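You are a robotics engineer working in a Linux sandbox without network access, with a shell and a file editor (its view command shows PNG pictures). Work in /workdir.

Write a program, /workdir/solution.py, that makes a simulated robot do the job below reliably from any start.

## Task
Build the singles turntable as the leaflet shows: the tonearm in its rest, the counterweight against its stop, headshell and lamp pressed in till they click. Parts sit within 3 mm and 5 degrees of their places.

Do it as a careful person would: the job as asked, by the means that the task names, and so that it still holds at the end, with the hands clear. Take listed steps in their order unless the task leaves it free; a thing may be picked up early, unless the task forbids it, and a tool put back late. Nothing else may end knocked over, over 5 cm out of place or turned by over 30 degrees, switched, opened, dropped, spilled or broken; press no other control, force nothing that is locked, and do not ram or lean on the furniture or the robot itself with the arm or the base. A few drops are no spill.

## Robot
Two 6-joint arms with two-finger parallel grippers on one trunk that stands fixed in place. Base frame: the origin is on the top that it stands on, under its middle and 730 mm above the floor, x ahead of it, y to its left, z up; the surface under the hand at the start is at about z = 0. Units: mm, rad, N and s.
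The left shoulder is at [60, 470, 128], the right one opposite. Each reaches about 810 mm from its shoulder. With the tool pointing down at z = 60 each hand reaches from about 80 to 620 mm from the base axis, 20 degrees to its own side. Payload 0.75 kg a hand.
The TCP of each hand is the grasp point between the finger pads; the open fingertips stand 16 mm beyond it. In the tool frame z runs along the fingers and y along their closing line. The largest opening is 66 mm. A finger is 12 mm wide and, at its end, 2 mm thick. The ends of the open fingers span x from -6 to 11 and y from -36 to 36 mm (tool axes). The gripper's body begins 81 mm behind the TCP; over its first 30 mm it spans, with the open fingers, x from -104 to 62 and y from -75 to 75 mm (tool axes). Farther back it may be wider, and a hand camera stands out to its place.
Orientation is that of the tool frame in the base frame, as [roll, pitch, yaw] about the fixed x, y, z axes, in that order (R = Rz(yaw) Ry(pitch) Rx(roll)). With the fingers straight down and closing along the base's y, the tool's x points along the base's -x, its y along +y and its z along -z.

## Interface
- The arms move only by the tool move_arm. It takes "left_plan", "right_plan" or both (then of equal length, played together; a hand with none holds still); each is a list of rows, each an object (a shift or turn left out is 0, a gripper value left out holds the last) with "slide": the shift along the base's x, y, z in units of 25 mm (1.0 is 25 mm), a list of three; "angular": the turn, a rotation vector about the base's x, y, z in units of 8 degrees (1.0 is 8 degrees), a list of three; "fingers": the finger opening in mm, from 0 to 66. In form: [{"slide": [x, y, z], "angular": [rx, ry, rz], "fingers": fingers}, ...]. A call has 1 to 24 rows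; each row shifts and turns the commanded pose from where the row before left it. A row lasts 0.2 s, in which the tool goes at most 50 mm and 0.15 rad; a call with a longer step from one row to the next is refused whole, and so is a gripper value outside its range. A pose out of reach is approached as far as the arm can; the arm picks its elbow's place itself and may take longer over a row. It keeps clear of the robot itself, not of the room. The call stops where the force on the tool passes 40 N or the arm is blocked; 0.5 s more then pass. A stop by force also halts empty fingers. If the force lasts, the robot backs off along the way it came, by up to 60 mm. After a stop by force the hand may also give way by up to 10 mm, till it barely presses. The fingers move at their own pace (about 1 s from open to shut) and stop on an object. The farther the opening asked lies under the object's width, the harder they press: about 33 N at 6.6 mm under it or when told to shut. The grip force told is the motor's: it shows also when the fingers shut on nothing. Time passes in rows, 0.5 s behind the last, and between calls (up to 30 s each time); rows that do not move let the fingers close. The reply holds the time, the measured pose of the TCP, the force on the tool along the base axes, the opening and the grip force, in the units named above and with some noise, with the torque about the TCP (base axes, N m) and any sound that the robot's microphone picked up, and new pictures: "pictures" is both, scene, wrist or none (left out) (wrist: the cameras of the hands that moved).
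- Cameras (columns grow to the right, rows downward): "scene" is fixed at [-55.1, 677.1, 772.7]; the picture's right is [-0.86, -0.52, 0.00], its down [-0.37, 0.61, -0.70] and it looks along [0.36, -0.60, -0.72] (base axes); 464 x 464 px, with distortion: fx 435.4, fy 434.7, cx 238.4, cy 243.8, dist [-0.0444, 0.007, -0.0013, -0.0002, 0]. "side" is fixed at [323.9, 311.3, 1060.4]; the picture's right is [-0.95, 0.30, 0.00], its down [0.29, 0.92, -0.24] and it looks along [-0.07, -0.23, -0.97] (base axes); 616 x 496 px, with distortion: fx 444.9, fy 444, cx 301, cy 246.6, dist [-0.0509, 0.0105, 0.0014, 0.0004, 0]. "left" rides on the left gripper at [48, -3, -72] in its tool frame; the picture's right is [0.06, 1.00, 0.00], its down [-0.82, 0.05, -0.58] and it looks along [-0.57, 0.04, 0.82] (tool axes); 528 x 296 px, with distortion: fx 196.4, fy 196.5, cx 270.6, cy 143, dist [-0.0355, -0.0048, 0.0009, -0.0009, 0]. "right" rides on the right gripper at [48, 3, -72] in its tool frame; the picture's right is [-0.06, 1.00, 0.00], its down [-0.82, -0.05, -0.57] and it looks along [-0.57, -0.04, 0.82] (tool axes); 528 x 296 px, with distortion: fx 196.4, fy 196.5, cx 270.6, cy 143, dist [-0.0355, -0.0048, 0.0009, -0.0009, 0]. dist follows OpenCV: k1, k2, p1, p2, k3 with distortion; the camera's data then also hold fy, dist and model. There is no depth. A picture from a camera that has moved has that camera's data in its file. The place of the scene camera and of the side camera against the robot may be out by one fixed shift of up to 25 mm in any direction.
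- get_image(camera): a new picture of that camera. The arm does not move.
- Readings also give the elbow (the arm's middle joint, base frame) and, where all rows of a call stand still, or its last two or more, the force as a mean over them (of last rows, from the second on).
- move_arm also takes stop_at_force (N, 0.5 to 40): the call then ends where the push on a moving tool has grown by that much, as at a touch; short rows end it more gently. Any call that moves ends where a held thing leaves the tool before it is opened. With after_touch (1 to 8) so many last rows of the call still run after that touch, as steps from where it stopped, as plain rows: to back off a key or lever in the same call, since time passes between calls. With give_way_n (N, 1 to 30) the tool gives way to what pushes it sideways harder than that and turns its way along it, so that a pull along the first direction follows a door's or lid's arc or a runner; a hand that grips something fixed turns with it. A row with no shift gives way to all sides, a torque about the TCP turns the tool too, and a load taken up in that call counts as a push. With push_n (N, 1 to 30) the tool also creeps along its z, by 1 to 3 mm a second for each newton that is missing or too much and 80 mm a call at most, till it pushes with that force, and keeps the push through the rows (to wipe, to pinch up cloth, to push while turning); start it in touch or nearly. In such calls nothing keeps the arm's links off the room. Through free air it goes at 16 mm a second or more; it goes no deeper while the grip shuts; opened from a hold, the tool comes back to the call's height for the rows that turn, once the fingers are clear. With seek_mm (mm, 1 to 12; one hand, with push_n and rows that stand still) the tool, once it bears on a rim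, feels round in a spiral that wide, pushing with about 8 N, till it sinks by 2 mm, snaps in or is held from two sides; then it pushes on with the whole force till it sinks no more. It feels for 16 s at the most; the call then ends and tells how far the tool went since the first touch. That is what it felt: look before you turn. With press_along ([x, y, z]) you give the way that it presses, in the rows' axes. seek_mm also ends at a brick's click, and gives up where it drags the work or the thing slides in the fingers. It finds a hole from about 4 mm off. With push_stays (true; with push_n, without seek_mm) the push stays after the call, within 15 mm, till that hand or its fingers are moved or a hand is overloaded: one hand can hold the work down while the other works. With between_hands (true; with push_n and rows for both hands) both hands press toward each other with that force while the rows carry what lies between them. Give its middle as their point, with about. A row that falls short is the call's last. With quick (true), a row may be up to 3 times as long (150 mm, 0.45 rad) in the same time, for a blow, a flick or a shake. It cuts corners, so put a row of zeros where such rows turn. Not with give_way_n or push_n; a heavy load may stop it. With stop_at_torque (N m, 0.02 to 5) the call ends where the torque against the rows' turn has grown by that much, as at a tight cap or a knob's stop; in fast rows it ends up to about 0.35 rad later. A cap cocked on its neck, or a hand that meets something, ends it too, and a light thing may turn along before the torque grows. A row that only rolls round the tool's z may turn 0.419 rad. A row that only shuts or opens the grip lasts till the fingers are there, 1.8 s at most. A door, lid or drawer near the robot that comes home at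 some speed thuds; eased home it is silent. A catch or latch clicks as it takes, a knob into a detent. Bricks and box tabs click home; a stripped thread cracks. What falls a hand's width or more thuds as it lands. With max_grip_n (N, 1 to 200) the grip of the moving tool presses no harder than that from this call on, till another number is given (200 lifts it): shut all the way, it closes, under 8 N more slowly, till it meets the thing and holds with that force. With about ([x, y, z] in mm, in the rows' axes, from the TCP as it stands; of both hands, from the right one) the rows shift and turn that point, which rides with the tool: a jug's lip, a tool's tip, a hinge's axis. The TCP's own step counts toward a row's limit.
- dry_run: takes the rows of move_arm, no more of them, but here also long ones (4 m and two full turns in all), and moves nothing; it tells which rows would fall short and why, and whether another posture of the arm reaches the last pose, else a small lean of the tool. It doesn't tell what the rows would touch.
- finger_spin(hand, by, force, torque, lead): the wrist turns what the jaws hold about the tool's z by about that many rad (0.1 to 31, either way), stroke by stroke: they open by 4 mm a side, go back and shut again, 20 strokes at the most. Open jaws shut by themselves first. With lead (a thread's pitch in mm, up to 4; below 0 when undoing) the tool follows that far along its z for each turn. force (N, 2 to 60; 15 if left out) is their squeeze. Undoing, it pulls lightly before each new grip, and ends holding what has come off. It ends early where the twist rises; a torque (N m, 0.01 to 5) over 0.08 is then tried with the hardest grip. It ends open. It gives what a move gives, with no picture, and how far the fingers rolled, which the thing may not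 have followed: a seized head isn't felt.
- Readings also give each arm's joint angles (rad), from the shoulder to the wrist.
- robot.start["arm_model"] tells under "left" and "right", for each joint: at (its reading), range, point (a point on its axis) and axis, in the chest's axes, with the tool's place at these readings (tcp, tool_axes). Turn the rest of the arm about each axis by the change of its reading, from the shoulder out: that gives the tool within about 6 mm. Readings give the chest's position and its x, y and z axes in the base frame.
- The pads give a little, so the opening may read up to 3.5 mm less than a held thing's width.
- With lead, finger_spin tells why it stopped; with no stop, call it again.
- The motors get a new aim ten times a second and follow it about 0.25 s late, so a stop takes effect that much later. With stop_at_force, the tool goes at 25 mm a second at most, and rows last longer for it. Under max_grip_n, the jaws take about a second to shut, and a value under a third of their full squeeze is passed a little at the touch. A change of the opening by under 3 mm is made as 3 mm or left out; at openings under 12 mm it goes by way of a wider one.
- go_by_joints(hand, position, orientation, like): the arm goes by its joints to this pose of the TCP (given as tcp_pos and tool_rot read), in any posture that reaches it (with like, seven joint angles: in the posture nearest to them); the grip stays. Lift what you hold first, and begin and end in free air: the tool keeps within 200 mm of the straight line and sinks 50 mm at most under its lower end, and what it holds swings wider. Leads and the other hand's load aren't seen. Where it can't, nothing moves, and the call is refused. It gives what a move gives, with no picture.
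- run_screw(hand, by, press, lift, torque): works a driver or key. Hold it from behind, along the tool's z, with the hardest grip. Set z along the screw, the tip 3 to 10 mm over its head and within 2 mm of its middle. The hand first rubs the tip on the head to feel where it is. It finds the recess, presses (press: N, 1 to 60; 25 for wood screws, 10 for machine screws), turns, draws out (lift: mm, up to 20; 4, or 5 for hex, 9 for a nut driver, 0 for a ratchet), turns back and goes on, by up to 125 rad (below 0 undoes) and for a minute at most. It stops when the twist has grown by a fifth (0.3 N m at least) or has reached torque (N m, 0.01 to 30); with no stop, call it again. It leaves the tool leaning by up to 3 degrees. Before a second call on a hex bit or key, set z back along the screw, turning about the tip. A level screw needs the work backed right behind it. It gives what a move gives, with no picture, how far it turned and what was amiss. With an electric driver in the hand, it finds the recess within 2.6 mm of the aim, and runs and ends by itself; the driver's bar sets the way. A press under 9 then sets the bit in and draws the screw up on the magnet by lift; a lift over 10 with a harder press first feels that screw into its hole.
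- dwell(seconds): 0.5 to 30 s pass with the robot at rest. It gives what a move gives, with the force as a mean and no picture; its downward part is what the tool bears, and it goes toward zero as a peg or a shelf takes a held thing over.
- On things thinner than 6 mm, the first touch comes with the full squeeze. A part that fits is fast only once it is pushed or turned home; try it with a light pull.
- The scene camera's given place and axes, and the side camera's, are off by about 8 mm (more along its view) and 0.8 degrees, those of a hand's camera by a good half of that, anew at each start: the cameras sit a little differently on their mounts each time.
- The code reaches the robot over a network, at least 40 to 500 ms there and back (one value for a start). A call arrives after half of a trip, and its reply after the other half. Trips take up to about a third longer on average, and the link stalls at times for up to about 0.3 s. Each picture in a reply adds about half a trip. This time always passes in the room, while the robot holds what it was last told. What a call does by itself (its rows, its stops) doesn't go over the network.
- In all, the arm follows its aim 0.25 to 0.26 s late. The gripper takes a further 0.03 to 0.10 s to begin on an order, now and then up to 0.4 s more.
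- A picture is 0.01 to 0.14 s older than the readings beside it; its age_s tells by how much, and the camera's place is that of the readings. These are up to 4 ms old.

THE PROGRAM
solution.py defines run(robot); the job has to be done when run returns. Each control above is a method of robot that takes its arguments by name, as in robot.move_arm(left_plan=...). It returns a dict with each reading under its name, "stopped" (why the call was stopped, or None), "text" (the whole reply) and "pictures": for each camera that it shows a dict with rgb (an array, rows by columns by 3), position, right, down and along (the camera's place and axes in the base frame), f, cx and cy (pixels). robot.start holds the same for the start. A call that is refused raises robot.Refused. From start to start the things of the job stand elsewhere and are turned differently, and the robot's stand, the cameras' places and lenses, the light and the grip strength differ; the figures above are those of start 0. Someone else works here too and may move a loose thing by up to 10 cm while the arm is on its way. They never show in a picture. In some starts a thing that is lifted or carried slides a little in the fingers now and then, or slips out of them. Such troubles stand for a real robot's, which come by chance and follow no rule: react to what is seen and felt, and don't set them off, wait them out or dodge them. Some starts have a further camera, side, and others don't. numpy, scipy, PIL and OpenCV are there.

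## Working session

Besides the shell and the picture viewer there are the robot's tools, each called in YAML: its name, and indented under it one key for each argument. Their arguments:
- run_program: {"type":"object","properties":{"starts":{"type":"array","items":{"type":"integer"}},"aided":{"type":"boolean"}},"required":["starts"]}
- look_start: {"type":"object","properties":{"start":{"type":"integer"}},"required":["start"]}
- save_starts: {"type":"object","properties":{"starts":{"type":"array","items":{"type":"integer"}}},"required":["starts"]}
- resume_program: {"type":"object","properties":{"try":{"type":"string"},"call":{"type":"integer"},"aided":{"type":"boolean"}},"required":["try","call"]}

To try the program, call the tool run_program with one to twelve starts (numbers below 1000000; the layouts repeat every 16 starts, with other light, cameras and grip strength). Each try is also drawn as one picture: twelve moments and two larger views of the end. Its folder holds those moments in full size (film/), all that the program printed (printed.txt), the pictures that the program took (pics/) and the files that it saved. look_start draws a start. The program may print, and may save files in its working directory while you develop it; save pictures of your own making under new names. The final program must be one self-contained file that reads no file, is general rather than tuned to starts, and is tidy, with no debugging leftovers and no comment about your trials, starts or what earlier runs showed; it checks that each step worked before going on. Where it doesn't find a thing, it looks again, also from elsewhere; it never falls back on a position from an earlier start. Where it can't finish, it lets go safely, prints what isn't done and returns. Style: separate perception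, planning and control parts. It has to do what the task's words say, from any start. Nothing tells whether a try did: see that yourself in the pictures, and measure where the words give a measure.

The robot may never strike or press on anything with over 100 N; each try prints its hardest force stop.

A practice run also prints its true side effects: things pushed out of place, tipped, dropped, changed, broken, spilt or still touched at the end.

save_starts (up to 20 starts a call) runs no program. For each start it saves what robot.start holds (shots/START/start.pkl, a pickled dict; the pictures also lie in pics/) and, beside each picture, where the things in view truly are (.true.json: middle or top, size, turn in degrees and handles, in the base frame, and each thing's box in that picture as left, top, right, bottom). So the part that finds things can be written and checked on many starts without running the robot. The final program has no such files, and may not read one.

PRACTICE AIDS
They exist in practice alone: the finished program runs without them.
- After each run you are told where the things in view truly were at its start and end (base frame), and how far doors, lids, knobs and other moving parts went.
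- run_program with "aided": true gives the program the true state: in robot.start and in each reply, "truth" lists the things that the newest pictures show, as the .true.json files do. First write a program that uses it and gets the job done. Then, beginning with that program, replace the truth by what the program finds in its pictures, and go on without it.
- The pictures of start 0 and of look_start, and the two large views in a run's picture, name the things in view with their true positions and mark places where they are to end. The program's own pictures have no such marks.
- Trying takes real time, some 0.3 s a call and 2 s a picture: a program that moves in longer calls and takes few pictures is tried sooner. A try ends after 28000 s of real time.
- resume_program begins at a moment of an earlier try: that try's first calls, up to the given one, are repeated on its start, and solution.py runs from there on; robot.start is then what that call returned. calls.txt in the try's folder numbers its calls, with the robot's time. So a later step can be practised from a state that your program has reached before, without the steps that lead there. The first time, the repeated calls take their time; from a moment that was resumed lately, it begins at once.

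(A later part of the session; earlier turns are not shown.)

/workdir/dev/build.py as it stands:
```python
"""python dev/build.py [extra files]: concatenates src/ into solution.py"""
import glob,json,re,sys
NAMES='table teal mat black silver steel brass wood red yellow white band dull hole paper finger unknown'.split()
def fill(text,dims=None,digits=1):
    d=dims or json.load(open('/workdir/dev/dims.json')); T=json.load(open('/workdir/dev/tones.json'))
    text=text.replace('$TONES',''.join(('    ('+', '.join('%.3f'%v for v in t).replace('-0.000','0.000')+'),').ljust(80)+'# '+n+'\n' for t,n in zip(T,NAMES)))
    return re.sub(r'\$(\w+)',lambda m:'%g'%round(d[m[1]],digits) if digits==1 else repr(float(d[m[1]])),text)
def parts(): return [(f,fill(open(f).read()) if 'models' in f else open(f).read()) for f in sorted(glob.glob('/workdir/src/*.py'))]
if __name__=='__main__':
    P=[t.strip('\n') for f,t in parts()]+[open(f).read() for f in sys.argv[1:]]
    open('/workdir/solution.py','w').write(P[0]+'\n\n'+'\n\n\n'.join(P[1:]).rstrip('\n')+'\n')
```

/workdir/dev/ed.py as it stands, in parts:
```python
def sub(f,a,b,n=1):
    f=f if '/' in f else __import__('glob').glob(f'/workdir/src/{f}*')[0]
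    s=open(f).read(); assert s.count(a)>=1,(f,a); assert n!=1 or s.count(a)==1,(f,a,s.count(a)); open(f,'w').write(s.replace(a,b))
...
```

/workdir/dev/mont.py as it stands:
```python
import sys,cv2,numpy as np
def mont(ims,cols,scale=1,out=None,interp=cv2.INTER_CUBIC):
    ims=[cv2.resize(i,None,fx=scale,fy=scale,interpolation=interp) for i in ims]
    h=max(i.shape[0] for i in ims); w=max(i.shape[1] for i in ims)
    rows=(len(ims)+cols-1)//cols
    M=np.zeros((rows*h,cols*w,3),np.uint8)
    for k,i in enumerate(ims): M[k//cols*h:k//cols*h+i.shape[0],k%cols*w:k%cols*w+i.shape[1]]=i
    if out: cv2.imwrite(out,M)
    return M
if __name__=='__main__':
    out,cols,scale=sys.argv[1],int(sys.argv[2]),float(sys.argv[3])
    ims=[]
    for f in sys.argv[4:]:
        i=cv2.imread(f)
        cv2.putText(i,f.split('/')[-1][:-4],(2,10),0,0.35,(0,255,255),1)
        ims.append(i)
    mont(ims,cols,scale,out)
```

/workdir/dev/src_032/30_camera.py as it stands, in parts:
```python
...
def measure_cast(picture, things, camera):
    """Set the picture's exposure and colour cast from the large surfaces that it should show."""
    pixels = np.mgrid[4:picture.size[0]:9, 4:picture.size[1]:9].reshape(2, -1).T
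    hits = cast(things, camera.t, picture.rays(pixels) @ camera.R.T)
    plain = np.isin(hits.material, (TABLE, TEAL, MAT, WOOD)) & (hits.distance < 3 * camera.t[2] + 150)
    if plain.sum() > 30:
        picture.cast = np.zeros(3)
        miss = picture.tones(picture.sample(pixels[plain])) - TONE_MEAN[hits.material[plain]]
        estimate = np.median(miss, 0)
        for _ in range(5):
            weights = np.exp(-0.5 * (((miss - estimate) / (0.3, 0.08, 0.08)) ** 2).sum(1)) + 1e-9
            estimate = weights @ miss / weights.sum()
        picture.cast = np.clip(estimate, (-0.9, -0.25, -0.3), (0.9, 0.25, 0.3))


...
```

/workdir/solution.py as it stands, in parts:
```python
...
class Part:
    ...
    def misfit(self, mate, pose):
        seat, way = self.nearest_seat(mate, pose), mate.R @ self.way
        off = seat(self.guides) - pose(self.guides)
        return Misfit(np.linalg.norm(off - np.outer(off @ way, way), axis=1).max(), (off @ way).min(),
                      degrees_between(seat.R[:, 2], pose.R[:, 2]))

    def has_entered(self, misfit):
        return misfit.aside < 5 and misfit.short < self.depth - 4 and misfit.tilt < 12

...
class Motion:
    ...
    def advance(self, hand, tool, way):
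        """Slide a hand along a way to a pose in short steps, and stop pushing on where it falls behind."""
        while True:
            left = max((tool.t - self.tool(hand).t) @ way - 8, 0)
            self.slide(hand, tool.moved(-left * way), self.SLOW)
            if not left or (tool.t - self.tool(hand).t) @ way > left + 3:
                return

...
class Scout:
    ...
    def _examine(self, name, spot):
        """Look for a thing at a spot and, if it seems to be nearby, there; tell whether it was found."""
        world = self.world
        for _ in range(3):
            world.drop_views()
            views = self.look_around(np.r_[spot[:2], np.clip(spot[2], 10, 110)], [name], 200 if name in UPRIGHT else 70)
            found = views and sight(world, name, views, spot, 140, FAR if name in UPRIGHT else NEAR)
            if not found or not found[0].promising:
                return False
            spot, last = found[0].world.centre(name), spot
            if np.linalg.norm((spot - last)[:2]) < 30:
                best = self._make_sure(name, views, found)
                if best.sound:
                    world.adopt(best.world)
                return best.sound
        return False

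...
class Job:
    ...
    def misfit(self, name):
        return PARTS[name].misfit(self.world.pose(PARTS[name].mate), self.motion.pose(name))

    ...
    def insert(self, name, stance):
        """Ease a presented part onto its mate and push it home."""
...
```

```bash
cd /workdir && cat src/60_control.py && cat dev/ed.py && cat src/00_head.py
```

```text
# ======================================================================================
# Control
# ======================================================================================

class Arms:
    """Both arms. Their joints are soft and stick, so each joint is aimed ahead of where it is to go."""

    # How far each joint trails its aim: at least, and per mm of the hand's lever about it.
    SAG = np.array([[0, 6.8, 0, 0, 0, 0], [0, -0.061, -0.025, -0.05, -0.05, 0]]) / 1000
    FRICTION = np.array([[3, 6.4, 8.5, 3, 4.6, 2.6], [0, 0.026, 0, 0, 0, 0]]) / 1000
    STIFFNESS = np.array([200, 300, 290, 80, 80, 30]) * 1000     # N mm per rad

    def __init__(self, robot):
        self.robot, start = robot, robot.start
        chest = Pose(np.transpose(start["chest axes"]), start["chest position"])
        self.linkages = {hand: Linkage(start["arm_model"][hand], chest) for hand in HANDS}
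        self.clicks, self.aims, self.ways = 0, {}, {}
        self.learnt = {hand: np.zeros((3, 6)) for hand in HANDS}
        self._read(start)
        self.mounts = {hand: self.told[hand].inv @ Picture(start["pictures"][hand]).told for hand in HANDS}
        for hand in HANDS:
            self.relax(hand)

    def _read(self, reply):
        self.reply, self.postures, self.told = reply, {}, {}
        self.clicks += any(sound in str(reply.get("heard")) for sound in ("snap", "click"))
        for hand, linkage in self.linkages.items():
            self.told[hand] = Pose(Rotation.from_euler("xyz", reply[f"{hand}_tool_rot"]).as_matrix(),
                                   reply[f"{hand}_tcp_pos"])
            rough = linkage.angles(reply[f"{hand}_joint angles"])
            fine = linkage.solve(self.told[hand], rough)
            angles = fine if fine is not None and np.abs(fine - rough).max() < 0.05 else rough
            self.postures[hand] = Posture(angles, reply[f"{hand}_finger_gap"])

    def angles(self, hand):
        return self.postures[hand].angles

    def gap(self, hand):
        return self.postures[hand].gap

    def bears(self, hand):
        """Whether a hand is held up by more than the friction in its joints."""
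        return self.reply[f"{hand}_ft_force"][2] > 10

    def view(self, hand):
        return View(hand, Picture(self.robot.get_image(camera=hand)["pictures"][hand]), self.postures)

    def _lead(self, hand, angles, ways):
        """How far ahead each joint is aimed when it moves the given way: 1, -1, or 0 for rest."""
        points, axes, tool = self.linkages[hand].chain(angles)
        lever = np.cross(tool(-110 * Z) - points, axes)[:, 2]
        friction = self.FRICTION[0] + self.FRICTION[1] * np.abs(lever)
        return self.SAG[0] + self.SAG[1] * lever + ways * friction + self.learnt[hand][ways, range(6)]

    def relax(self, hand):
        """Aim an arm so that it rests where it is. This ends any push and makes its aim known again."""
        self.ways[hand] = np.zeros(6, int)
        self.aims[hand] = self.angles(hand) + self._lead(hand, self.angles(hand), self.ways[hand])
        pose = self.linkages[hand].pose(self.aims[hand])
        try:
            self._read(self.robot.go_by_joints(hand=hand, position=pose.t.tolist(),
                                               orientation=Rotation.from_matrix(pose.R).as_euler("xyz").tolist(),
                                               like=list(self.reply[f"{hand}_joint angles"])))
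        except self.robot.Refused:
            self.aims[hand] = self.angles(hand)

    def _play(self, hand, rows, **options):
        """Play rows, and tell why they stopped early, if they did."""
        for first in range(0, len(rows), 24):
            try:
                self._read(self.robot.move_arm(**{f"{hand}_plan": rows[first:first + 24]}, **options))
                stopped = self.reply["stopped"] or "out of reach" in self.reply["text"] and "it fell short"
            except self.robot.Refused as refusal:
                stopped = str(refusal)
            if stopped:
                self.relax(hand)
                return stopped
        return None

    def _rows(self, hand, start, end, stride, eased=False):
        """Rows that take the aim from one posture to another, joint by joint in step."""
        for count in itertools.count(1):
            shares = np.r_[:count, count - np.array([0.5, 0.2, 0] if eased else [0])] / count
            poses = [self.linkages[hand].pose(start + share * (end - start)) for share in shares]
            steps = np.array([a.step_to(b) for a, b in zip(poses, poses[1:])])
            if np.linalg.norm(steps.reshape(-1, 2, 3) / [[stride], [stride / 260]], axis=2).max() < 1:
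                return [{"slide": (step[:3] / 25).tolist(), "angular": (np.degrees(step[3:]) / 8).tolist()}
                        for step in steps]

    def follow(self, hand, stops, stride, learn=False):
        """Pass through some postures by so many mm a row, and tell why the arm stopped early, if it did.

        Before a joint turns round, its aim crosses the friction band. With learn, the final miss corrects later aims.
        """
        last, ways, aim, rows = self.angles(hand), self.ways[hand], self.aims[hand], []
        for index, stop in enumerate(stops):
            onward = np.where(np.abs(stop - last) > 0.0015, np.sign(stop - last), ways).astype(int)
            if (onward != ways).any():
                ready = aim + 0.85 * (self._lead(hand, last, onward) - self._lead(hand, last, ways))
                rows += self._rows(hand, aim, ready, 20)
                aim = ready
            end = stop + self._lead(hand, stop, onward)
            rows += self._rows(hand, aim, end, stride, index == len(stops) - 1)
            last, ways, aim = stop, onward, end
        self.aims[hand], self.ways[hand] = aim, ways
        stopped = self._play(hand, rows)
        if learn and not stopped and not self.bears(hand):
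            self.learnt[hand][ways, range(6)] += 0.6 * np.clip(last - self.angles(hand), -0.008, 0.008)
        elif stride > 25:
            self.learnt[hand] *= 0.5
        return stopped

    def fingers(self, hand, opening):
        self._play(hand, [{"fingers": float(opening)}, {}])

    def press(self, hand, way, force, reach):
        """Creep along a way, for about so many mm at most, till the tool pushes with the force."""
        if not self._play(hand, [{}] * min(7 + int(reach / 3), 24), push_n=force, press_along=way.tolist()):
            self.relax(hand)

    def push(self, hand, angles, force, point):
        """Aim at a posture and, beyond it, by as much as each joint gives when a point of the tool exerts a force."""
        points, axes, tool = self.linkages[hand].chain(angles)
        self.ways[hand] = np.zeros(6, int)
        aim = angles + self._lead(hand, angles, self.ways[hand]) + np.cross(axes, tool(point) - points) @ force / self.STIFFNESS
        rows, self.aims[hand] = self._rows(hand, self.aims[hand], aim, 2.5), aim
        return self._play(hand, rows + [{}] * 3)


class Motion:
    """Moves the hands among the things, in the coordinates of the estimate."""

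    BRISK, STEADY, SLOW = 30, 12, 4     # mm a row

    def __init__(self, arms, world):
        self.arms, self.world = arms, world
        self.grips, self.lost = {}, {}

    def tool(self, hand):
        return self.world.tool(hand, self.arms.angles(hand))

    def pose(self, name):
        """Where a thing is now, held or not."""
        parent = self.world.parent[name]
        return self.tool(parent) @ self.world.mean[name] if parent in HANDS else self.world.pose(name)

    def planner(self, hand):
        return Planner(self.world, hand, self.arms.postures[OTHER[hand]])

    def lose(self, name):
        """Strike a thing and its riders from the estimate, and note where to look for them first."""
        for each in reversed(self.world.family(name)):
            self.lost[each] = self.pose(each)(SHAPES[each].centre)
            self.world.forget(each)

    def check_load(self, hand):
        """Give up on a held part if the fingers have shut behind it."""
        for name in self.world.children(hand):
            if self.arms.gap(hand) < self.grips[hand].least:
                self.lose(name)
                raise Unable(f"the {name} has slipped out of the fingers")

    def _follow(self, hand, stops, stride, learn=False):
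        stopped = self.arms.follow(hand, stops, stride, learn)
        if stopped and self.world.children(hand):
            self.arms.fingers(hand, 0)
        self.check_load(hand)
        if not stopped and np.abs(self.arms.angles(hand) - stops[-1]).max() > 0.08:
            stopped = "it lagged far behind"
            self.arms.relax(hand)
        if stopped:
            self.world.shunned[hand].append(self.world.tool(hand, stops[-1]))
            raise Unable(f"the {hand} arm has not got to where it was sent ({stopped})")

    def travel(self, hand, goal):
        """Take an arm through free air to a posture; an idle other arm first goes home."""
        if not self.world.children(OTHER[hand]):
            self.go_home(OTHER[hand])
        self._travel(hand, goal)

    def go_home(self, hand):
        if np.abs(self.arms.angles(hand) - home(self.world, hand)).max() > 0.1:
            self._travel(hand, home(self.world, hand))

    def _travel(self, hand, goal):
        if goal is None:
            raise Unable("a pose is out of reach")
        self._follow(hand, self.planner(hand).route(self.arms.angles(hand), goal, self.arms.gap(hand)), self.BRISK)

    def _line(self, hand, start, end):
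        """The postures along a straight line, without the first."""
        count = 1 + int(np.linalg.norm(end.t - start.t) / 18)
        stops = [self.world.angles_for(hand, start.toward(end, (step + 1) / count), self.arms.angles(hand))
                 for step in range(count)]
        if any(stop is None for stop in stops):
            raise Unable("a pose is out of reach")
        return stops

    def slide(self, hand, tool, stride=STEADY):
        """Move a hand in a straight line."""
        self._follow(hand, self._line(hand, self.tool(hand), tool), stride)

    def back_off(self, hand):
        self.slide(hand, backed(self.tool(hand), STANDOFF))

    def move(self, hand, tool):
        """Move a hand straight to a pose that is near, and else by a planned way."""
        step = self.tool(hand).step_to(tool)
        if np.linalg.norm(step[:3]) < STANDOFF and np.linalg.norm(step[3:]) < 0.15:
            self.slide(hand, tool)
        else:
            self.travel(hand, self.world.angles_for(hand, tool))

    def home_in(self, hand, goal, way, points, tolerance):
        """Bring a hand slowly along a way to a pose, again and again till some points of it miss by little.

        If it bears on something a few mm early, it is to go no farther than that.
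        """
        tool, counted = goal, np.eye(3) - 0.5 * np.outer(way, way)
        for attempt in range(8):
            before = tool.moved(-7 * way)
            self._follow(hand, self._line(hand, self.tool(hand), before) + self._line(hand, before, tool), self.SLOW, True)
            if self.arms.bears(hand):
                self.arms.relax(hand)
                short = max((goal.t - self.tool(hand).t) @ way, 0)
                if short > 6:
                    break
                tool = goal.moved(-(short + 0.5) * way)
            miss = np.linalg.norm((self.tool(hand)(points) - tool(points)) @ counted, axis=1).max()
            if miss < tolerance * (1 + attempt / 4):
                return
        raise Unable(f"the {hand} hand does not come to rest where it should")

    def advance(self, hand, tool, way):
        """Slide a hand along a way to a pose in short steps, and stop pushing on where it falls behind."""
        while True:
            left = max((tool.t - self.tool(hand).t) @ way - 8, 0)
            self.slide(hand, tool.moved(-left * way), self.SLOW)
            if not left or (tool.t - self.tool(hand).t) @ way > left + 3:
                return

    def shove(self, hand, line, way, point, forces):
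        """Push along a way with growing forces till something clicks or gives way.

        The tool is kept on the line through a pose; the force acts at a point of the tool.
        """
        clicks, start = self.arms.clicks, self.tool(hand)(point) @ way
        for force in forces:
            depth = self.tool(hand)(point) @ way
            angles = self.world.angles_for(hand, line.moved(way * (depth - line(point) @ way)), self.arms.angles(hand))
            if (angles is None or depth > start + 8 or self.arms.push(hand, angles, force * way, point)
                    or self.arms.clicks > clicks):
                break
        self.arms.relax(hand)
def sub(f,a,b,n=1):
    f=f if '/' in f else __import__('glob').glob(f'/workdir/src/{f}*')[0]
    s=open(f).read(); assert s.count(a)>=1,(f,a); assert n!=1 or s.count(a)==1,(f,a,s.count(a)); open(f,'w').write(s.replace(a,b))
def between(f,a,b,new):
    f=f if '/' in f else __import__('glob').glob(f'/workdir/src/{f}*')[0]
    s=open(f).read(); assert s.count(a)==1,(a,s.count(a)); i=s.index(a); j=s.index(b,i+1) if b else len(s); open(f,'w').write(s[:i]+new+s[j:])
"""Assemble the singles turntable with two arms and their hand cameras.

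The file has five parts: geometry, the models of the things, perception, planning and control,
followed by the job itself. Lengths are in mm, forces in N, angles in rad unless a name says otherwise.
"""
import copy
import heapq
import itertools
from contextlib import suppress
from dataclasses import dataclass
from functools import cached_property

import cv2
import numpy as np
from scipy.linalg import block_diag
from scipy.spatial import ConvexHull
from scipy.spatial.transform import Rotation
from scipy.stats import qmc
```

```bash
cd /workdir && export OMP_NUM_THREADS=1 OPENBLAS_NUM_THREADS=1 && cp -r src dev/src_035 && python - <<'E'
import sys; sys.path.insert(0,'dev')
from ed import *
sub('50',"return misfit.aside < 5 and","return misfit.aside < 7 and")
sub('70',"""        for _ in range(3):
            self.motion.advance(""","""        for _ in range(5):
            self.motion.advance(""")
E
python dev/build.py && python dev/lint.py; wc solution.py; cat dev/cfg.json; grep -n "open(\|import pickle\|dev/" solution.py
```

```text
unused local eye in outline
unused local points in distance
unused local y in genexpr
unused local tool in finger_parts
unused local opening in finger_parts
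unused local shadow in _search
unused local parent in children
unused local without in standing
unused local without in scene
unused local otherwise in __init__
unused local most in __init__
unused local blur in rate
unused local shown in judge
unused local rounds in sight
unused local without in observe
unused local mate in seats
unused local without in clearance
unused local pose in taking
unused local takers in parking
unused local lift in parking
unused local spot in genexpr
unused local others in _free
unused local without in viewpoints
unused local seats in seating_grips
unused local probes in handover
unused local pose in _meeting
unused local leeway in choose_grip
unused local loose in choose_grip
unused local seats in choose_grip
unused local chest in __init__
unused local hand in _rows
unused local start in _rows
unused local end in _rows
unused local hand in _line
unused local target in look_at
unused local distance in look_at
unused local eyes in look_at
unused local pose in grasp
longest line 128
  2747  16159 135999 solution.py
{}
```

run_program:
  starts: [1012,1013,1014,1015,1016,1017,1018,1019,1020,1021,1022,1023]

```text
start 1012: the program ran to its end; ended at 770 s after 300 calls; force stops 0; side effects: none; picture: runs/036_start1012/film.png
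truly, at the start (base frame, mm): spoked platter middle [334.0, 333.0, 12.0], turned -16.0 degrees; spindle hub middle [358.0, -218.0, 55.0], turned 4.0 degrees; tonearm middle [341.0, -366.0, 45.0], turned -98.0 degrees; centre adapter middle [216.0, -185.0, 17.0], turned -43.0 degrees; counterweight middle [402.0, -305.0, 32.0], turned -98.0 degrees; headshell middle [262.0, -285.0, 35.0], turned -98.0 degrees; stylus lamp middle [291.0, -246.0, 24.0], turned -144.0 degrees; turntable plinth middle [275.0, 50.0, 54.0], turned -90.0 degrees; parts board middle [334.0, -290.0, 31.0], turned -98.0 degrees; turntable leaflet middle [615.0, 52.0, 133.0], turned -91.0 degrees
truly, at the end (base frame, mm): spoked platter middle [280.0, 90.0, 66.0], turned -60.0 degrees; spindle hub middle [280.0, 90.0, 61.0], turned 48.0 degrees; tonearm middle [307.0, -55.0, 91.0], turned -90.0 degrees; centre adapter middle [280.0, 90.0, 86.0], turned -149.0 degrees; counterweight middle [376.0, -55.0, 101.0], turned -90.0 degrees; headshell middle [203.0, -56.0, 97.0], turned -90.0 degrees; stylus lamp middle [178.0, 15.0, 71.0], turned -88.0 degrees; parts board middle [334.0, -290.0, 31.0], turned -98.0 degrees
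The turntable is built.

start 1013: the program ran to its end; ended at 909 s after 352 calls; force stops 0; side effects: none; picture: runs/036_start1013/film.png
truly, at the start (base frame, mm): spoked platter middle [289.0, 458.0, 12.0], turned -6.0 degrees; spindle hub middle [164.0, -204.0, 39.0], turned -75.0 degrees; tonearm middle [428.0, -312.0, 45.0], turned -79.0 degrees; centre adapter middle [282.0, -331.0, 18.0], turned -10.0 degrees; counterweight middle [466.0, -234.0, 32.0], turned -79.0 degrees; headshell middle [327.0, -259.0, 35.0], turned -79.0 degrees; stylus lamp middle [352.0, -196.0, 24.0], turned 23.0 degrees; turntable plinth middle [325.0, 100.0, 54.0], turned -90.0 degrees; parts board middle [397.0, -241.0, 31.0], turned -79.0 degrees; turntable leaflet middle [605.0, 133.0, 133.0], turned -95.0 degrees
truly, at the end (base frame, mm): spoked platter middle [330.0, 140.0, 66.0], turned -60.0 degrees; spindle hub middle [330.0, 140.0, 61.0], turned 163.0 degrees; tonearm middle [357.0, -5.0, 91.0], turned -90.0 degrees; centre adapter middle [330.0, 140.0, 86.0], turned -150.0 degrees; counterweight middle [426.0, -5.0, 101.0], turned 90.0 degrees; headshell middle [253.0, -4.0, 97.0], turned -90.0 degrees; stylus lamp middle [228.0, 65.0, 71.0], turned -144.0 degrees; parts board middle [397.0, -241.0, 31.0], turned -79.0 degrees; turntable plinth middle [325.0, 100.0, 54.0], turned -90.0 degrees
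Trouble: the platter has slipped out of the fingers.
Trouble: the right hand does not come to rest where it should.
Trouble: a pose is out of reach.
The turntable is built.

start 1014: the program ran to its end; ended at 803 s after 293 calls; force stops 0; side effects: none; picture: runs/036_start1014/film.png
truly, at the start (base frame, mm): spoked platter middle [212.0, 316.0, 12.0], turned 175.0 degrees; spindle hub middle [330.0, -145.0, 39.0], turned 84.0 degrees; tonearm middle [190.0, -322.0, 45.0], turned -97.0 degrees; centre adapter middle [440.0, -221.0, 8.0], turned 130.0 degrees; counterweight middle [250.0, -259.0, 32.0], turned -97.0 degrees; headshell middle [110.0, -242.0, 35.0], turned -97.0 degrees; stylus lamp middle [140.0, -150.0, 24.0], turned -22.0 degrees; turntable plinth middle [275.0, 50.0, 54.0], turned -90.0 degrees; parts board middle [181.0, -245.0, 31.0], turned -97.0 degrees; turntable leaflet middle [573.0, 126.0, 133.0], turned -95.0 degrees
truly, at the end (base frame, mm): spoked platter middle [280.0, 90.0, 66.0], turned 120.0 degrees; spindle hub middle [280.0, 90.0, 61.0], turned 93.0 degrees; tonearm middle [307.0, -55.0, 91.0], turned -90.0 degrees; centre adapter middle [281.0, 90.0, 86.0], turned -28.0 degrees; counterweight middle [376.0, -55.0, 101.0], turned -90.0 degrees; headshell middle [203.0, -54.0, 97.0], turned -90.0 degrees; stylus lamp middle [178.0, 15.0, 71.0], turned -87.0 degrees; parts board middle [181.0, -246.0, 31.0], turned -97.0 degrees
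The turntable is built.

start 1015: the program ran to its end; ended at 838 s after 345 calls; force stops 0; side effects: none; picture: runs/036_start1015/film.png
truly, at the start (base frame, mm): spoked platter middle [239.0, 385.0, 12.0], turned 81.0 degrees; spindle hub middle [112.0, -300.0, 39.0], turned 65.0 degrees; tonearm middle [302.0, -349.0, 45.0], turned -77.0 degrees; centre adapter middle [391.0, -233.0, 17.0], turned 174.0 degrees; counterweight middle [338.0, -269.0, 32.0], turned -77.0 degrees; headshell middle [200.0, -301.0, 35.0], turned -77.0 degrees; stylus lamp middle [209.0, -175.0, 21.0], turned 106.0 degrees; turntable plinth middle [275.0, 50.0, 54.0], turned -90.0 degrees; turntable leaflet middle [544.0, 35.0, 133.0], turned -86.0 degrees; parts board middle [268.0, -280.0, 31.0], turned -77.0 degrees
truly, at the end (base frame, mm): spoked platter middle [280.0, 90.0, 66.0], turned 30.0 degrees; spindle hub middle [280.0, 90.0, 61.0], turned -124.0 degrees; tonearm middle [308.0, -55.0, 91.0], turned -90.0 degrees; centre adapter middle [280.0, 90.0, 86.0], turned -105.0 degrees; counterweight middle [376.0, -55.0, 101.0], turned -90.0 degrees; headshell middle [203.0, -54.0, 97.0], turned -90.0 degrees; stylus lamp middle [178.0, 15.0, 71.0], turned -19.0 degrees; parts board middle [268.0, -280.0, 31.0], turned -77.0 degrees
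The turntable is built.

start 1016: the program ran to its end; ended at 706 s after 306 calls; force stops 0; side effects: none; picture: runs/036_start1016/film.png
truly, at the start (base frame, mm): spoked platter middle [348.0, 411.0, 12.0], turned -10.0 degrees; spindle hub middle [168.0, -198.0, 39.0], turned -64.0 degrees; tonearm middle [410.0, -333.0, 45.0], turned -92.0 degrees; centre adapter middle [170.0, -12.0, 8.0], turned 4.0 degrees; counterweight middle [465.0, -266.0, 32.0], turned -92.0 degrees; headshell middle [323.0, -260.0, 35.0], turned -92.0 degrees; stylus lamp middle [361.0, -207.0, 24.0], turned -69.0 degrees; turntable plinth middle [325.0, 50.0, 54.0], turned -90.0 degrees; parts board middle [395.0, -258.0, 31.0], turned -92.0 degrees; turntable leaflet middle [655.0, -49.0, 133.0], turned -86.0 degrees
truly, at the end (base frame, mm): spoked platter middle [330.0, 90.0, 66.0], turned -46.0 degrees; spindle hub middle [330.0, 90.0, 61.0], turned 85.0 degrees; tonearm middle [357.0, -55.0, 91.0], turned -90.0 degrees; centre adapter middle [329.0, 90.0, 86.0], turned -43.0 degrees; counterweight middle [426.0, -55.0, 101.0], turned -90.0 degrees; headshell middle [253.0, -56.0, 97.0], turned -90.0 degrees; stylus lamp middle [228.0, 15.0, 71.0], turned -161.0 degrees; parts board middle [395.0, -258.0, 31.0], turned -92.0 degrees
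The turntable is built.

start 1017: the program ran to its end; ended at 815 s after 349 calls; force stops 0; side effects: none; picture: runs/036_start1017/film.png
truly, at the start (base frame, mm): spoked platter middle [238.0, 302.0, 12.0], turned 58.0 degrees; spindle hub middle [402.0, -424.0, 39.0], turned -104.0 degrees; tonearm middle [278.0, -386.0, 45.0], turned -106.0 degrees; centre adapter middle [418.0, -308.0, 17.0], turned -22.0 degrees; counterweight middle [347.0, -334.0, 32.0], turned -106.0 degrees; headshell middle [211.0, -295.0, 35.0], turned -106.0 degrees; stylus lamp middle [311.0, -168.0, 7.0], turned -47.0 degrees; turntable plinth middle [275.0, 0.0, 54.0], turned -90.0 degrees; turntable leaflet middle [585.0, 59.0, 133.0], turned -92.0 degrees; parts board middle [281.0, -309.0, 31.0], turned -106.0 degrees
truly, at the end (base frame, mm): spoked platter middle [280.0, 40.0, 66.0], turned 31.0 degrees; spindle hub middle [280.0, 40.0, 61.0], turned -44.0 degrees; tonearm middle [307.0, -105.0, 91.0], turned -90.0 degrees; centre adapter middle [280.0, 40.0, 86.0], turned 54.0 degrees; counterweight middle [376.0, -105.0, 101.0], turned -90.0 degrees; headshell middle [203.0, -104.0, 97.0], turned -90.0 degrees; stylus lamp middle [178.0, -35.0, 71.0], turned -147.0 degrees; parts board middle [281.0, -309.0, 31.0], turned -106.0 degrees
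The turntable is built.

start 1018: the program ran to its end; ended at 763 s after 291 calls; force stops 0; side effects: none; picture: runs/036_start1018/film.png
truly, at the start (base frame, mm): spoked platter middle [330.0, 376.0, 12.0], turned 8.0 degrees; spindle hub middle [364.0, -175.0, 36.0], turned -68.0 degrees; tonearm middle [267.0, -314.0, 45.0], turned -90.0 degrees; centre adapter middle [69.0, -117.0, 8.0], turned -46.0 degrees; counterweight middle [319.0, -245.0, 32.0], turned -90.0 degrees; headshell middle [177.0, -244.0, 35.0], turned -90.0 degrees; stylus lamp middle [214.0, -169.0, 23.0], turned -11.0 degrees; turntable plinth middle [225.0, 100.0, 54.0], turned -90.0 degrees; turntable leaflet middle [557.0, 130.0, 133.0], turned -87.0 degrees; parts board middle [249.0, -239.0, 31.0], turned -90.0 degrees
truly, at the end (base frame, mm): spoked platter middle [230.0, 140.0, 66.0], turned -60.0 degrees; spindle hub middle [230.0, 140.0, 61.0], turned -162.0 degrees; tonearm middle [257.0, -5.0, 91.0], turned -90.0 degrees; centre adapter middle [230.0, 140.0, 86.0], turned -142.0 degrees; counterweight middle [326.0, -5.0, 101.0], turned -90.0 degrees; headshell middle [153.0, -5.0, 97.0], turned -90.0 degrees; stylus lamp middle [128.0, 65.0, 71.0], turned 146.0 degrees; parts board middle [249.0, -239.0, 31.0], turned -90.0 degrees; turntable plinth middle [225.0, 100.0, 54.0], turned -90.0 degrees
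The turntable is built.

start 1019: the program ran to its end; ended at 670 s after 295 calls; force stops 0; side effects: none; picture: runs/036_start1019/film.png
truly, at the start (base frame, mm): spoked platter middle [290.0, 367.0, 12.0], turned 145.0 degrees; spindle hub middle [59.0, -223.0, 39.0], turned 5.0 degrees; tonearm middle [286.0, -391.0, 45.0], turned -81.0 degrees; centre adapter middle [394.0, -120.0, 8.0], turned 165.0 degrees; counterweight middle [328.0, -315.0, 32.0], turned -81.0 degrees; headshell middle [188.0, -335.0, 35.0], turned -81.0 degrees; stylus lamp middle [274.0, -193.0, 7.0], turned 98.0 degrees; parts board middle [258.0, -319.0, 31.0], turned -81.0 degrees; turntable leaflet middle [555.0, -81.0, 133.0], turned -92.0 degrees
truly, at the end (base frame, mm): spoked platter middle [229.0, 40.0, 66.0], turned 121.0 degrees; spindle hub middle [230.0, 40.0, 61.0], turned -10.0 degrees; tonearm middle [257.0, -105.0, 91.0], turned -90.0 degrees; centre adapter middle [230.0, 40.0, 86.0], turned -180.0 degrees; counterweight middle [326.0, -105.0, 101.0], turned -90.0 degrees; headshell middle [153.0, -104.0, 97.0], turned -90.0 degrees; stylus lamp middle [128.0, -35.0, 71.0], turned -4.0 degrees; parts board middle [257.0, -320.0, 31.0], turned -81.0 degrees
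The turntable is built.

start 1020: the program ran to its end; ended at 772 s after 334 calls; force stops 0; side effects: none; picture: runs/036_start1020/film.png
truly, at the start (base frame, mm): spoked platter middle [355.0, 379.0, 12.0], turned -16.0 degrees; spindle hub middle [403.0, -351.0, 39.0], turned 94.0 degrees; tonearm middle [386.0, -263.0, 45.0], turned -85.0 degrees; centre adapter middle [207.0, -106.0, 8.0], turned -178.0 degrees; counterweight middle [432.0, -190.0, 32.0], turned -85.0 degrees; headshell middle [291.0, -202.0, 35.0], turned -85.0 degrees; stylus lamp middle [330.0, -124.0, 23.0], turned -34.0 degrees; parts board middle [362.0, -190.0, 31.0], turned -85.0 degrees; turntable plinth middle [325.0, 100.0, 54.0], turned -90.0 degrees; turntable leaflet middle [609.0, 170.0, 133.0], turned -93.0 degrees
truly, at the end (base frame, mm): spoked platter middle [330.0, 140.0, 66.0], turned -45.0 degrees; spindle hub middle [330.0, 140.0, 61.0], turned 126.0 degrees; tonearm middle [358.0, -5.0, 91.0], turned -89.0 degrees; centre adapter middle [330.0, 140.0, 86.0], turned 167.0 degrees; counterweight middle [427.0, -5.0, 101.0], turned -89.0 degrees; headshell middle [254.0, -6.0, 97.0], turned -89.0 degrees; stylus lamp middle [229.0, 64.0, 71.0], turned -42.0 degrees; parts board middle [362.0, -190.0, 31.0], turned -85.0 degrees; turntable plinth middle [326.0, 100.0, 54.0], turned -90.0 degrees
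The turntable is built.

start 1021: the program ran to its end; ended at 619 s after 292 calls; force stops 0; side effects: none; picture: runs/036_start1021/film.png
truly, at the start (base frame, mm): spoked platter middle [223.0, 260.0, 12.0], turned -115.0 degrees; spindle hub middle [336.0, -559.0, 39.0], turned 90.0 degrees; tonearm middle [343.0, -480.0, 45.0], turned -90.0 degrees; centre adapter middle [173.0, -313.0, 8.0], turned 59.0 degrees; counterweight middle [395.0, -411.0, 32.0], turned -90.0 degrees; headshell middle [254.0, -410.0, 35.0], turned -90.0 degrees; stylus lamp middle [308.0, -396.0, 24.0], turned -31.0 degrees; parts board middle [325.0, -405.0, 31.0], turned -90.0 degrees
truly, at the end (base frame, mm): spoked platter middle [330.0, -60.0, 66.0], turned -150.0 degrees; spindle hub middle [330.0, -60.0, 61.0], turned -56.0 degrees; tonearm middle [357.0, -205.0, 91.0], turned -90.0 degrees; centre adapter middle [330.0, -60.0, 86.0], turned 74.0 degrees; counterweight middle [426.0, -205.0, 101.0], turned -90.0 degrees; headshell middle [253.0, -206.0, 97.0], turned -90.0 degrees; stylus lamp middle [228.0, -135.0, 71.0], turned 131.0 degrees; parts board middle [325.0, -405.0, 31.0], turned -90.0 degrees; turntable plinth middle [325.0, -100.0, 54.0], turned -90.0 degrees
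The turntable is built.

start 1022: the program ran to its end; ended at 834 s after 354 calls; force stops 0; side effects: none; picture: runs/036_start1022/film.png
truly, at the start (base frame, mm): spoked platter middle [339.0, 394.0, 12.0], turned -47.0 degrees; spindle hub middle [510.0, -81.0, 25.0], turned 108.0 degrees; tonearm middle [428.0, -276.0, 45.0], turned -70.0 degrees; centre adapter middle [401.0, -343.0, 8.0], turned 102.0 degrees; counterweight middle [454.0, -193.0, 32.0], turned -70.0 degrees; headshell middle [321.0, -240.0, 35.0], turned -70.0 degrees; stylus lamp middle [358.0, -125.0, 24.0], turned -46.0 degrees; turntable plinth middle [325.0, 100.0, 54.0], turned -90.0 degrees; parts board middle [386.0, -211.0, 31.0], turned -70.0 degrees; turntable leaflet middle [670.0, 112.0, 133.0], turned -89.0 degrees
truly, at the end (base frame, mm): spoked platter middle [331.0, 140.0, 66.0], turned -134.0 degrees; spindle hub middle [330.0, 140.0, 61.0], turned -132.0 degrees; tonearm middle [357.0, -5.0, 91.0], turned -90.0 degrees; centre adapter middle [331.0, 140.0, 86.0], turned 46.0 degrees; counterweight middle [426.0, -5.0, 101.0], turned -90.0 degrees; headshell middle [253.0, -6.0, 97.0], turned -90.0 degrees; stylus lamp middle [228.0, 65.0, 71.0], turned 130.0 degrees; parts board middle [386.0, -211.0, 31.0], turned -70.0 degrees; turntable plinth middle [325.0, 100.0, 54.0], turned -90.0 degrees
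The turntable is built.

start 1023: the program ran to its end; ended at 1117 s after 438 calls; force stops 0; side effects: none; picture: runs/036_start1023/film.png
truly, at the start (base frame, mm): spoked platter middle [283.0, 293.0, 12.0], turned 164.0 degrees; spindle hub middle [329.0, -243.0, 41.0], turned -152.0 degrees; tonearm middle [364.0, -416.0, 45.0], turned -77.0 degrees; centre adapter middle [440.0, -224.0, 16.0], turned -149.0 degrees; counterweight middle [400.0, -337.0, 32.0], turned -77.0 degrees; headshell middle [262.0, -368.0, 35.0], turned -77.0 degrees; stylus lamp middle [216.0, -240.0, 7.0], turned -49.0 degrees; parts board middle [330.0, -347.0, 31.0], turned -77.0 degrees; turntable plinth middle [275.0, 0.0, 54.0], turned -90.0 degrees
truly, at the end (base frame, mm): spoked platter middle [280.0, 41.0, 66.0], turned 120.0 degrees; spindle hub middle [280.0, 40.0, 61.0], turned 78.0 degrees; tonearm middle [308.0, -105.0, 91.0], turned -90.0 degrees; centre adapter middle [280.0, 40.0, 86.0], turned -75.0 degrees; counterweight middle [376.0, -105.0, 101.0], turned -90.0 degrees; headshell middle [204.0, -106.0, 97.0], turned -90.0 degrees; stylus lamp middle [178.0, -35.0, 71.0], turned 116.0 degrees; parts board middle [330.0, -347.0, 31.0], turned -77.0 degrees
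Trouble: the lamp has not gone onto its seat.
Trouble: the lamp has shifted in the fingers.
Trouble: the lamp has not gone onto its seat.
The turntable is built.
```

View /workdir/runs/036_start1023/film.png

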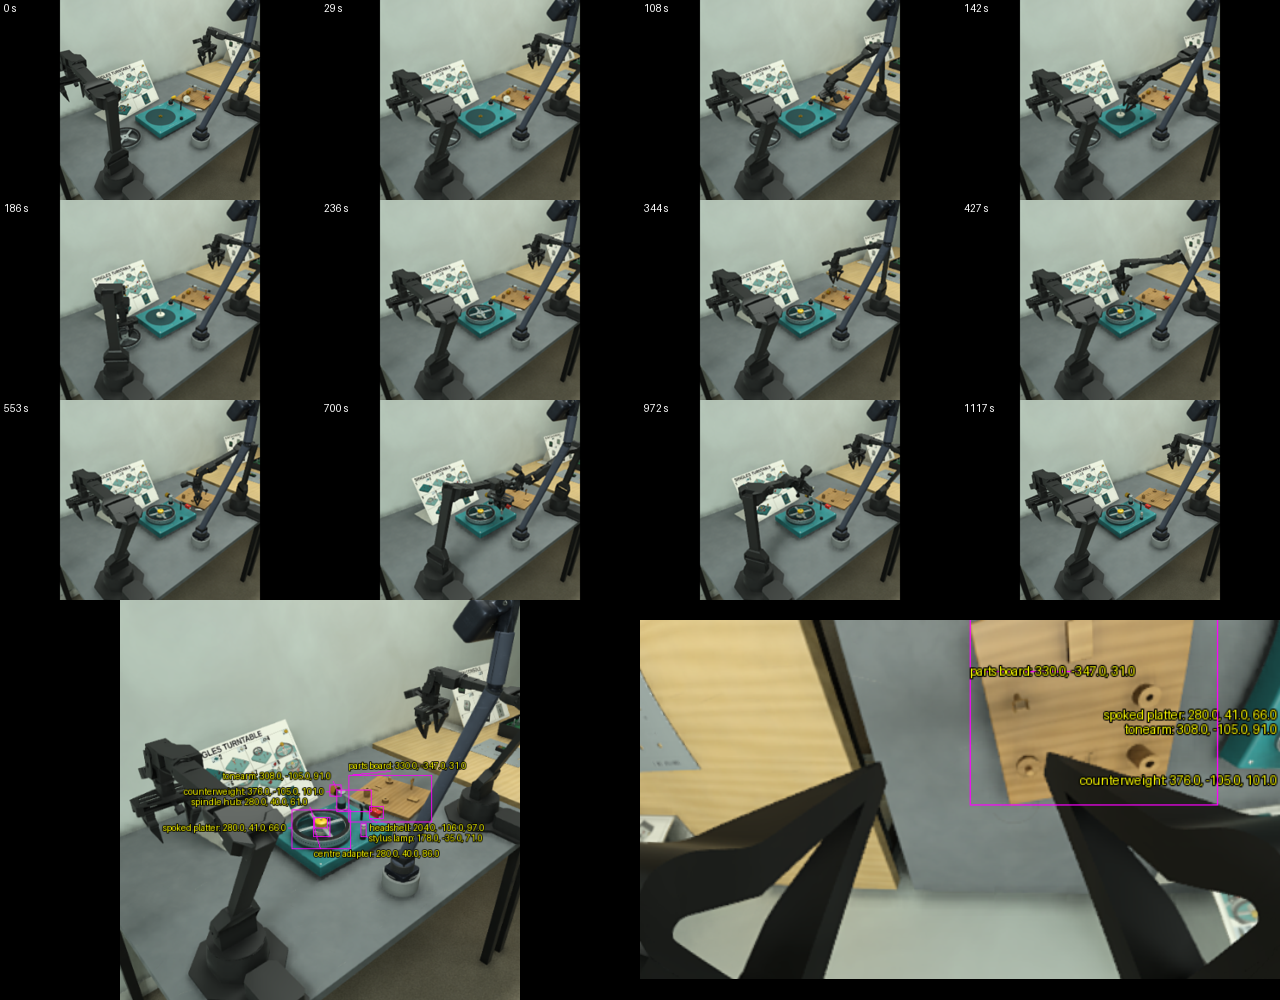

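View /workdir/runs/036_start1013/film.png

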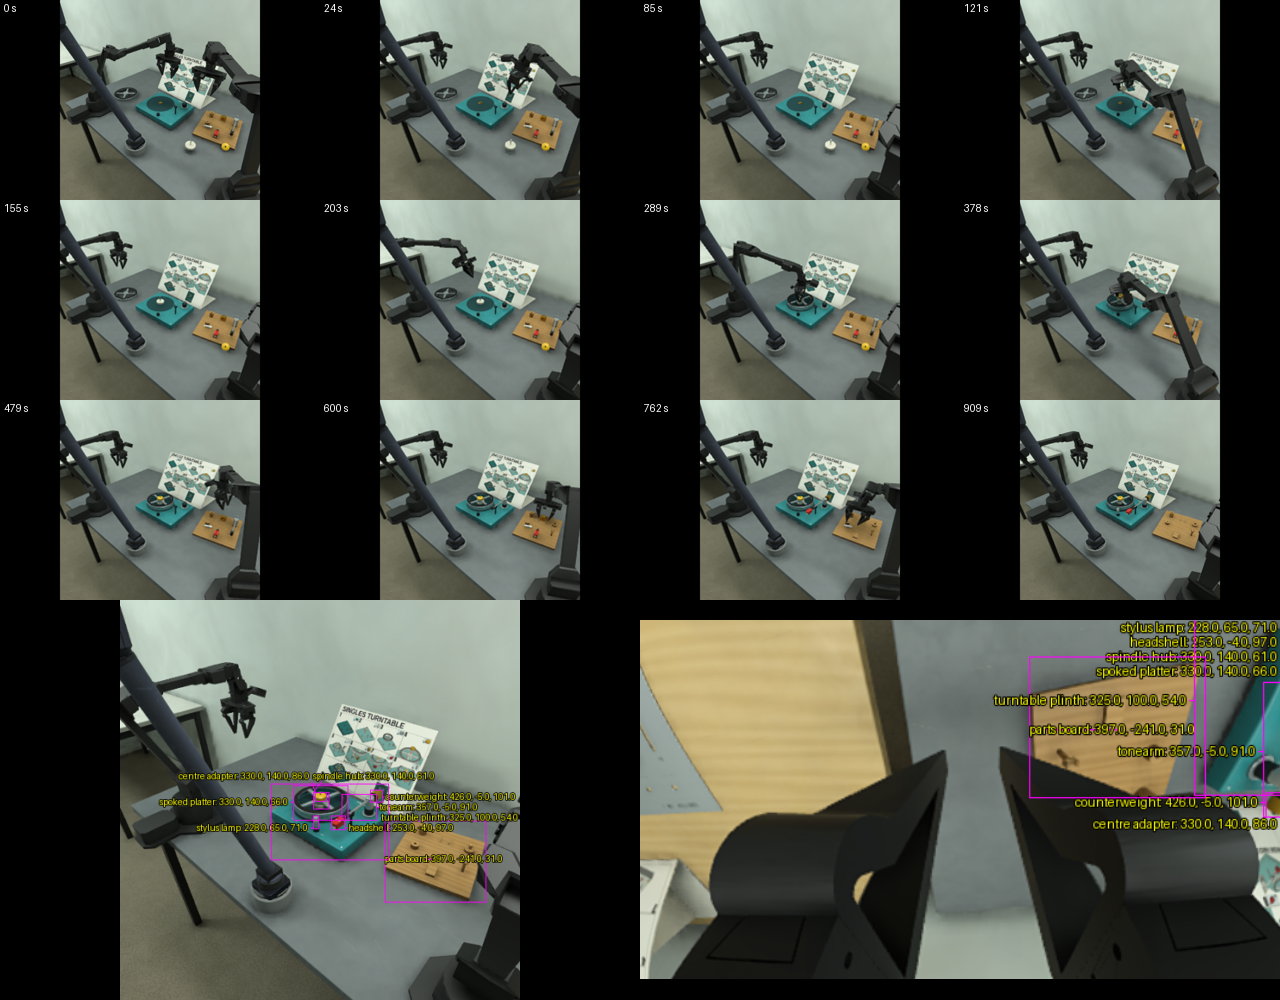

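```bash
cd /workdir && cp solution.py dev/solution_036.py && ls runs/036_start1023 && ls runs/036_start1023/pics | tail -60 | tr '\n' ' ' && cat dev/p4.py && tail -150 runs/036_start1023/calls.txt | cut -c1-150
```

```text
calls.txt
film
film.png
pics
printed.txt
solution.py
364_left.json 364_left.png 366_right.json 366_right.png 369_left.json 369_left.png 376_left.json 376_left.png 380_left.json 380_left.png 391_right.json 391_right.png 394_right.json 394_right.png 398_left.json 398_left.png 401_left.json 401_left.png 404_left.json 404_left.png 406_left.json 406_left.png 411_left.json 411_left.png 414_left.json 414_left.png 418_right.json 418_right.png 420_right.json 420_right.png 425_right.json 425_right.png 429_right.json 429_right.png 433_left.json 433_left.png 437_right.json 437_right.png 446_right.json 446_right.png 453_right.json 453_right.png 455_right.json 455_right.png 458_right.json 458_right.png 472_right.json 472_right.png 474_right.json 474_right.png 476_right.json 476_right.png 478_right.json 478_right.png 480_right.json 480_right.png 482_right.json 482_right.png 484_right.json 484_right.png # dev/p4.py run calls... : pictures of a run without a record
import sys,glob,cv2; sys.path.insert(0,'/workdir/dev')
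from mont import mont
run=sys.argv[1]; calls=[int(l.split()[0]) for l in open(f'runs/{run}/calls.txt') if 'get_image' in l]
pics=[p for p in sorted(glob.glob(f'runs/{run}/pics/*.png'),key=lambda p:int(p.split('/')[-1].split('_')[0])) if int(p.split('/')[-1].split('_')[0])>0][-len(calls):]
M=dict(zip(calls,pics)); ims=[]
for c in map(int,sys.argv[2:]):
    im=cv2.resize(cv2.imread(M[c]),None,fx=1.4,fy=1.4,interpolation=cv2.INTER_CUBIC); cv2.putText(im,f'{c} {M[c][-9:]}',(2,12),0,0.45,(0,255,255)); ims.append(im)
mont(ims,2,1,'pics/m.png')
289 734.3 s move_arm
290 740.1 s move_arm
291 741.0 s move_arm
292 741.2 s get_image
293 746.5 s move_arm
294 746.7 s get_image
295 756.0 s move_arm
296 757.1 s move_arm
297 762.9 s move_arm
298 765.2 s move_arm
299 765.4 s get_image
300 771.2 s move_arm
301 771.4 s get_image
302 778.3 s move_arm
303 779.8 s move_arm
304 780.0 s get_image
305 782.2 s move_arm
306 785.1 s move_arm
307 786.0 s go_by_joints
308 786.2 s get_image
309 788.8 s move_arm
310 794.4 s move_arm
311 796.5 s move_arm
312 802.3 s move_arm
313 803.2 s move_arm
314 803.4 s get_image
315 808.7 s move_arm
316 808.9 s get_image
317 817.5 s move_arm
318 818.6 s move_arm
319 824.3 s move_arm
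320 826.4 s move_arm
321 826.6 s get_image
322 832.2 s move_arm
323 832.5 s get_image
324 837.7 s move_arm
325 839.2 s move_arm
326 839.4 s get_image
327 842.2 s move_arm
328 844.9 s move_arm
329 848.0 s move_arm
330 851.1 s move_arm
331 854.0 s move_arm
332 855.0 s go_by_joints
333 855.2 s get_image
334 858.5 s move_arm
335 861.5 s move_arm
336 862.4 s go_by_joints
337 862.6 s get_image
338 865.1 s move_arm
339 871.0 s move_arm
340 875.0 s move_arm
341 876.0 s go_by_joints
342 877.3 s move_arm
343 880.0 s move_arm
344 883.9 s move_arm
345 889.5 s move_arm
346 890.4 s move_arm
347 890.6 s get_image
348 896.9 s move_arm
349 900.2 s move_arm
350 900.4 s get_image
351 909.3 s move_arm
352 913.0 s move_arm
353 914.5 s move_arm
354 914.7 s get_image
355 920.8 s move_arm
356 920.9 s get_image
357 951.4 s move_arm
358 952.9 s move_arm
359 953.1 s get_image
360 955.2 s move_arm
361 955.4 s get_image
362 957.7 s move_arm
363 960.4 s move_arm
364 961.9 s move_arm
365 964.2 s move_arm
366 964.4 s get_image
367 971.6 s move_arm
368 971.8 s get_image
369 979.3 s move_arm
370 980.4 s move_arm
371 981.9 s move_arm
372 982.0 s get_image
373 984.2 s move_arm
374 984.4 s get_image
375 986.9 s move_arm
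376 988.2 s move_arm
377 989.5 s move_arm
378 992.2 s move_arm
379 992.4 s get_image
380 998.2 s move_arm
381 999.1 s move_arm
382 1002.3 s move_arm
383 1002.5 s get_image
384 1008.6 s move_arm
385 1010.7 s move_arm
386 1012.2 s move_arm
387 1012.4 s get_image
388 1018.5 s move_arm
389 1020.6 s move_arm
390 1022.1 s move_arm
391 1022.3 s get_image
392 1025.1 s move_arm
393 1027.8 s move_arm
394 1030.5 s move_arm
395 1033.2 s move_arm
396 1035.9 s move_arm
397 1038.8 s move_arm
398 1039.7 s go_by_joints
399 1039.9 s get_image
400 1042.3 s move_arm
401 1044.0 s move_arm
402 1045.7 s move_arm
403 1046.7 s go_by_joints
404 1048.0 s move_arm
405 1050.7 s move_arm
406 1050.9 s get_image
407 1054.0 s move_arm
408 1054.2 s get_image
409 1055.9 s move_arm
410 1057.8 s move_arm
411 1058.0 s get_image
412 1060.6 s move_arm
413 1063.3 s move_arm
414 1066.0 s move_arm
415 1068.5 s move_arm
416 1069.5 s go_by_joints
417 1071.6 s move_arm
418 1073.3 s move_arm
419 1075.0 s move_arm
420 1076.7 s move_arm
421 1077.6 s go_by_joints
422 1079.9 s move_arm
423 1081.8 s move_arm
424 1082.0 s get_image
425 1086.7 s move_arm
426 1086.9 s get_image
427 1090.3 s move_arm
428 1090.5 s get_image
429 1094.4 s move_arm
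430 1094.6 s get_image
431 1099.9 s move_arm
432 1100.1 s get_image
433 1105.3 s move_arm
434 1105.5 s get_image
435 1109.1 s move_arm
436 1109.3 s get_image
437 1115.2 s move_arm
438 1117.1 s move_arm
```

```bash
cd /workdir && grep get_image runs/036_start1023/calls.txt | awk '$1>255 && $1<345 {printf "%s ", $1}'; python dev/p4.py 036_start1023 299 301 304 308 321 323 326 337
```

```text
257 261 263 270 273 277 281 286 292 294 299 301 304 308 314 316 321 323 326 333 337 
```

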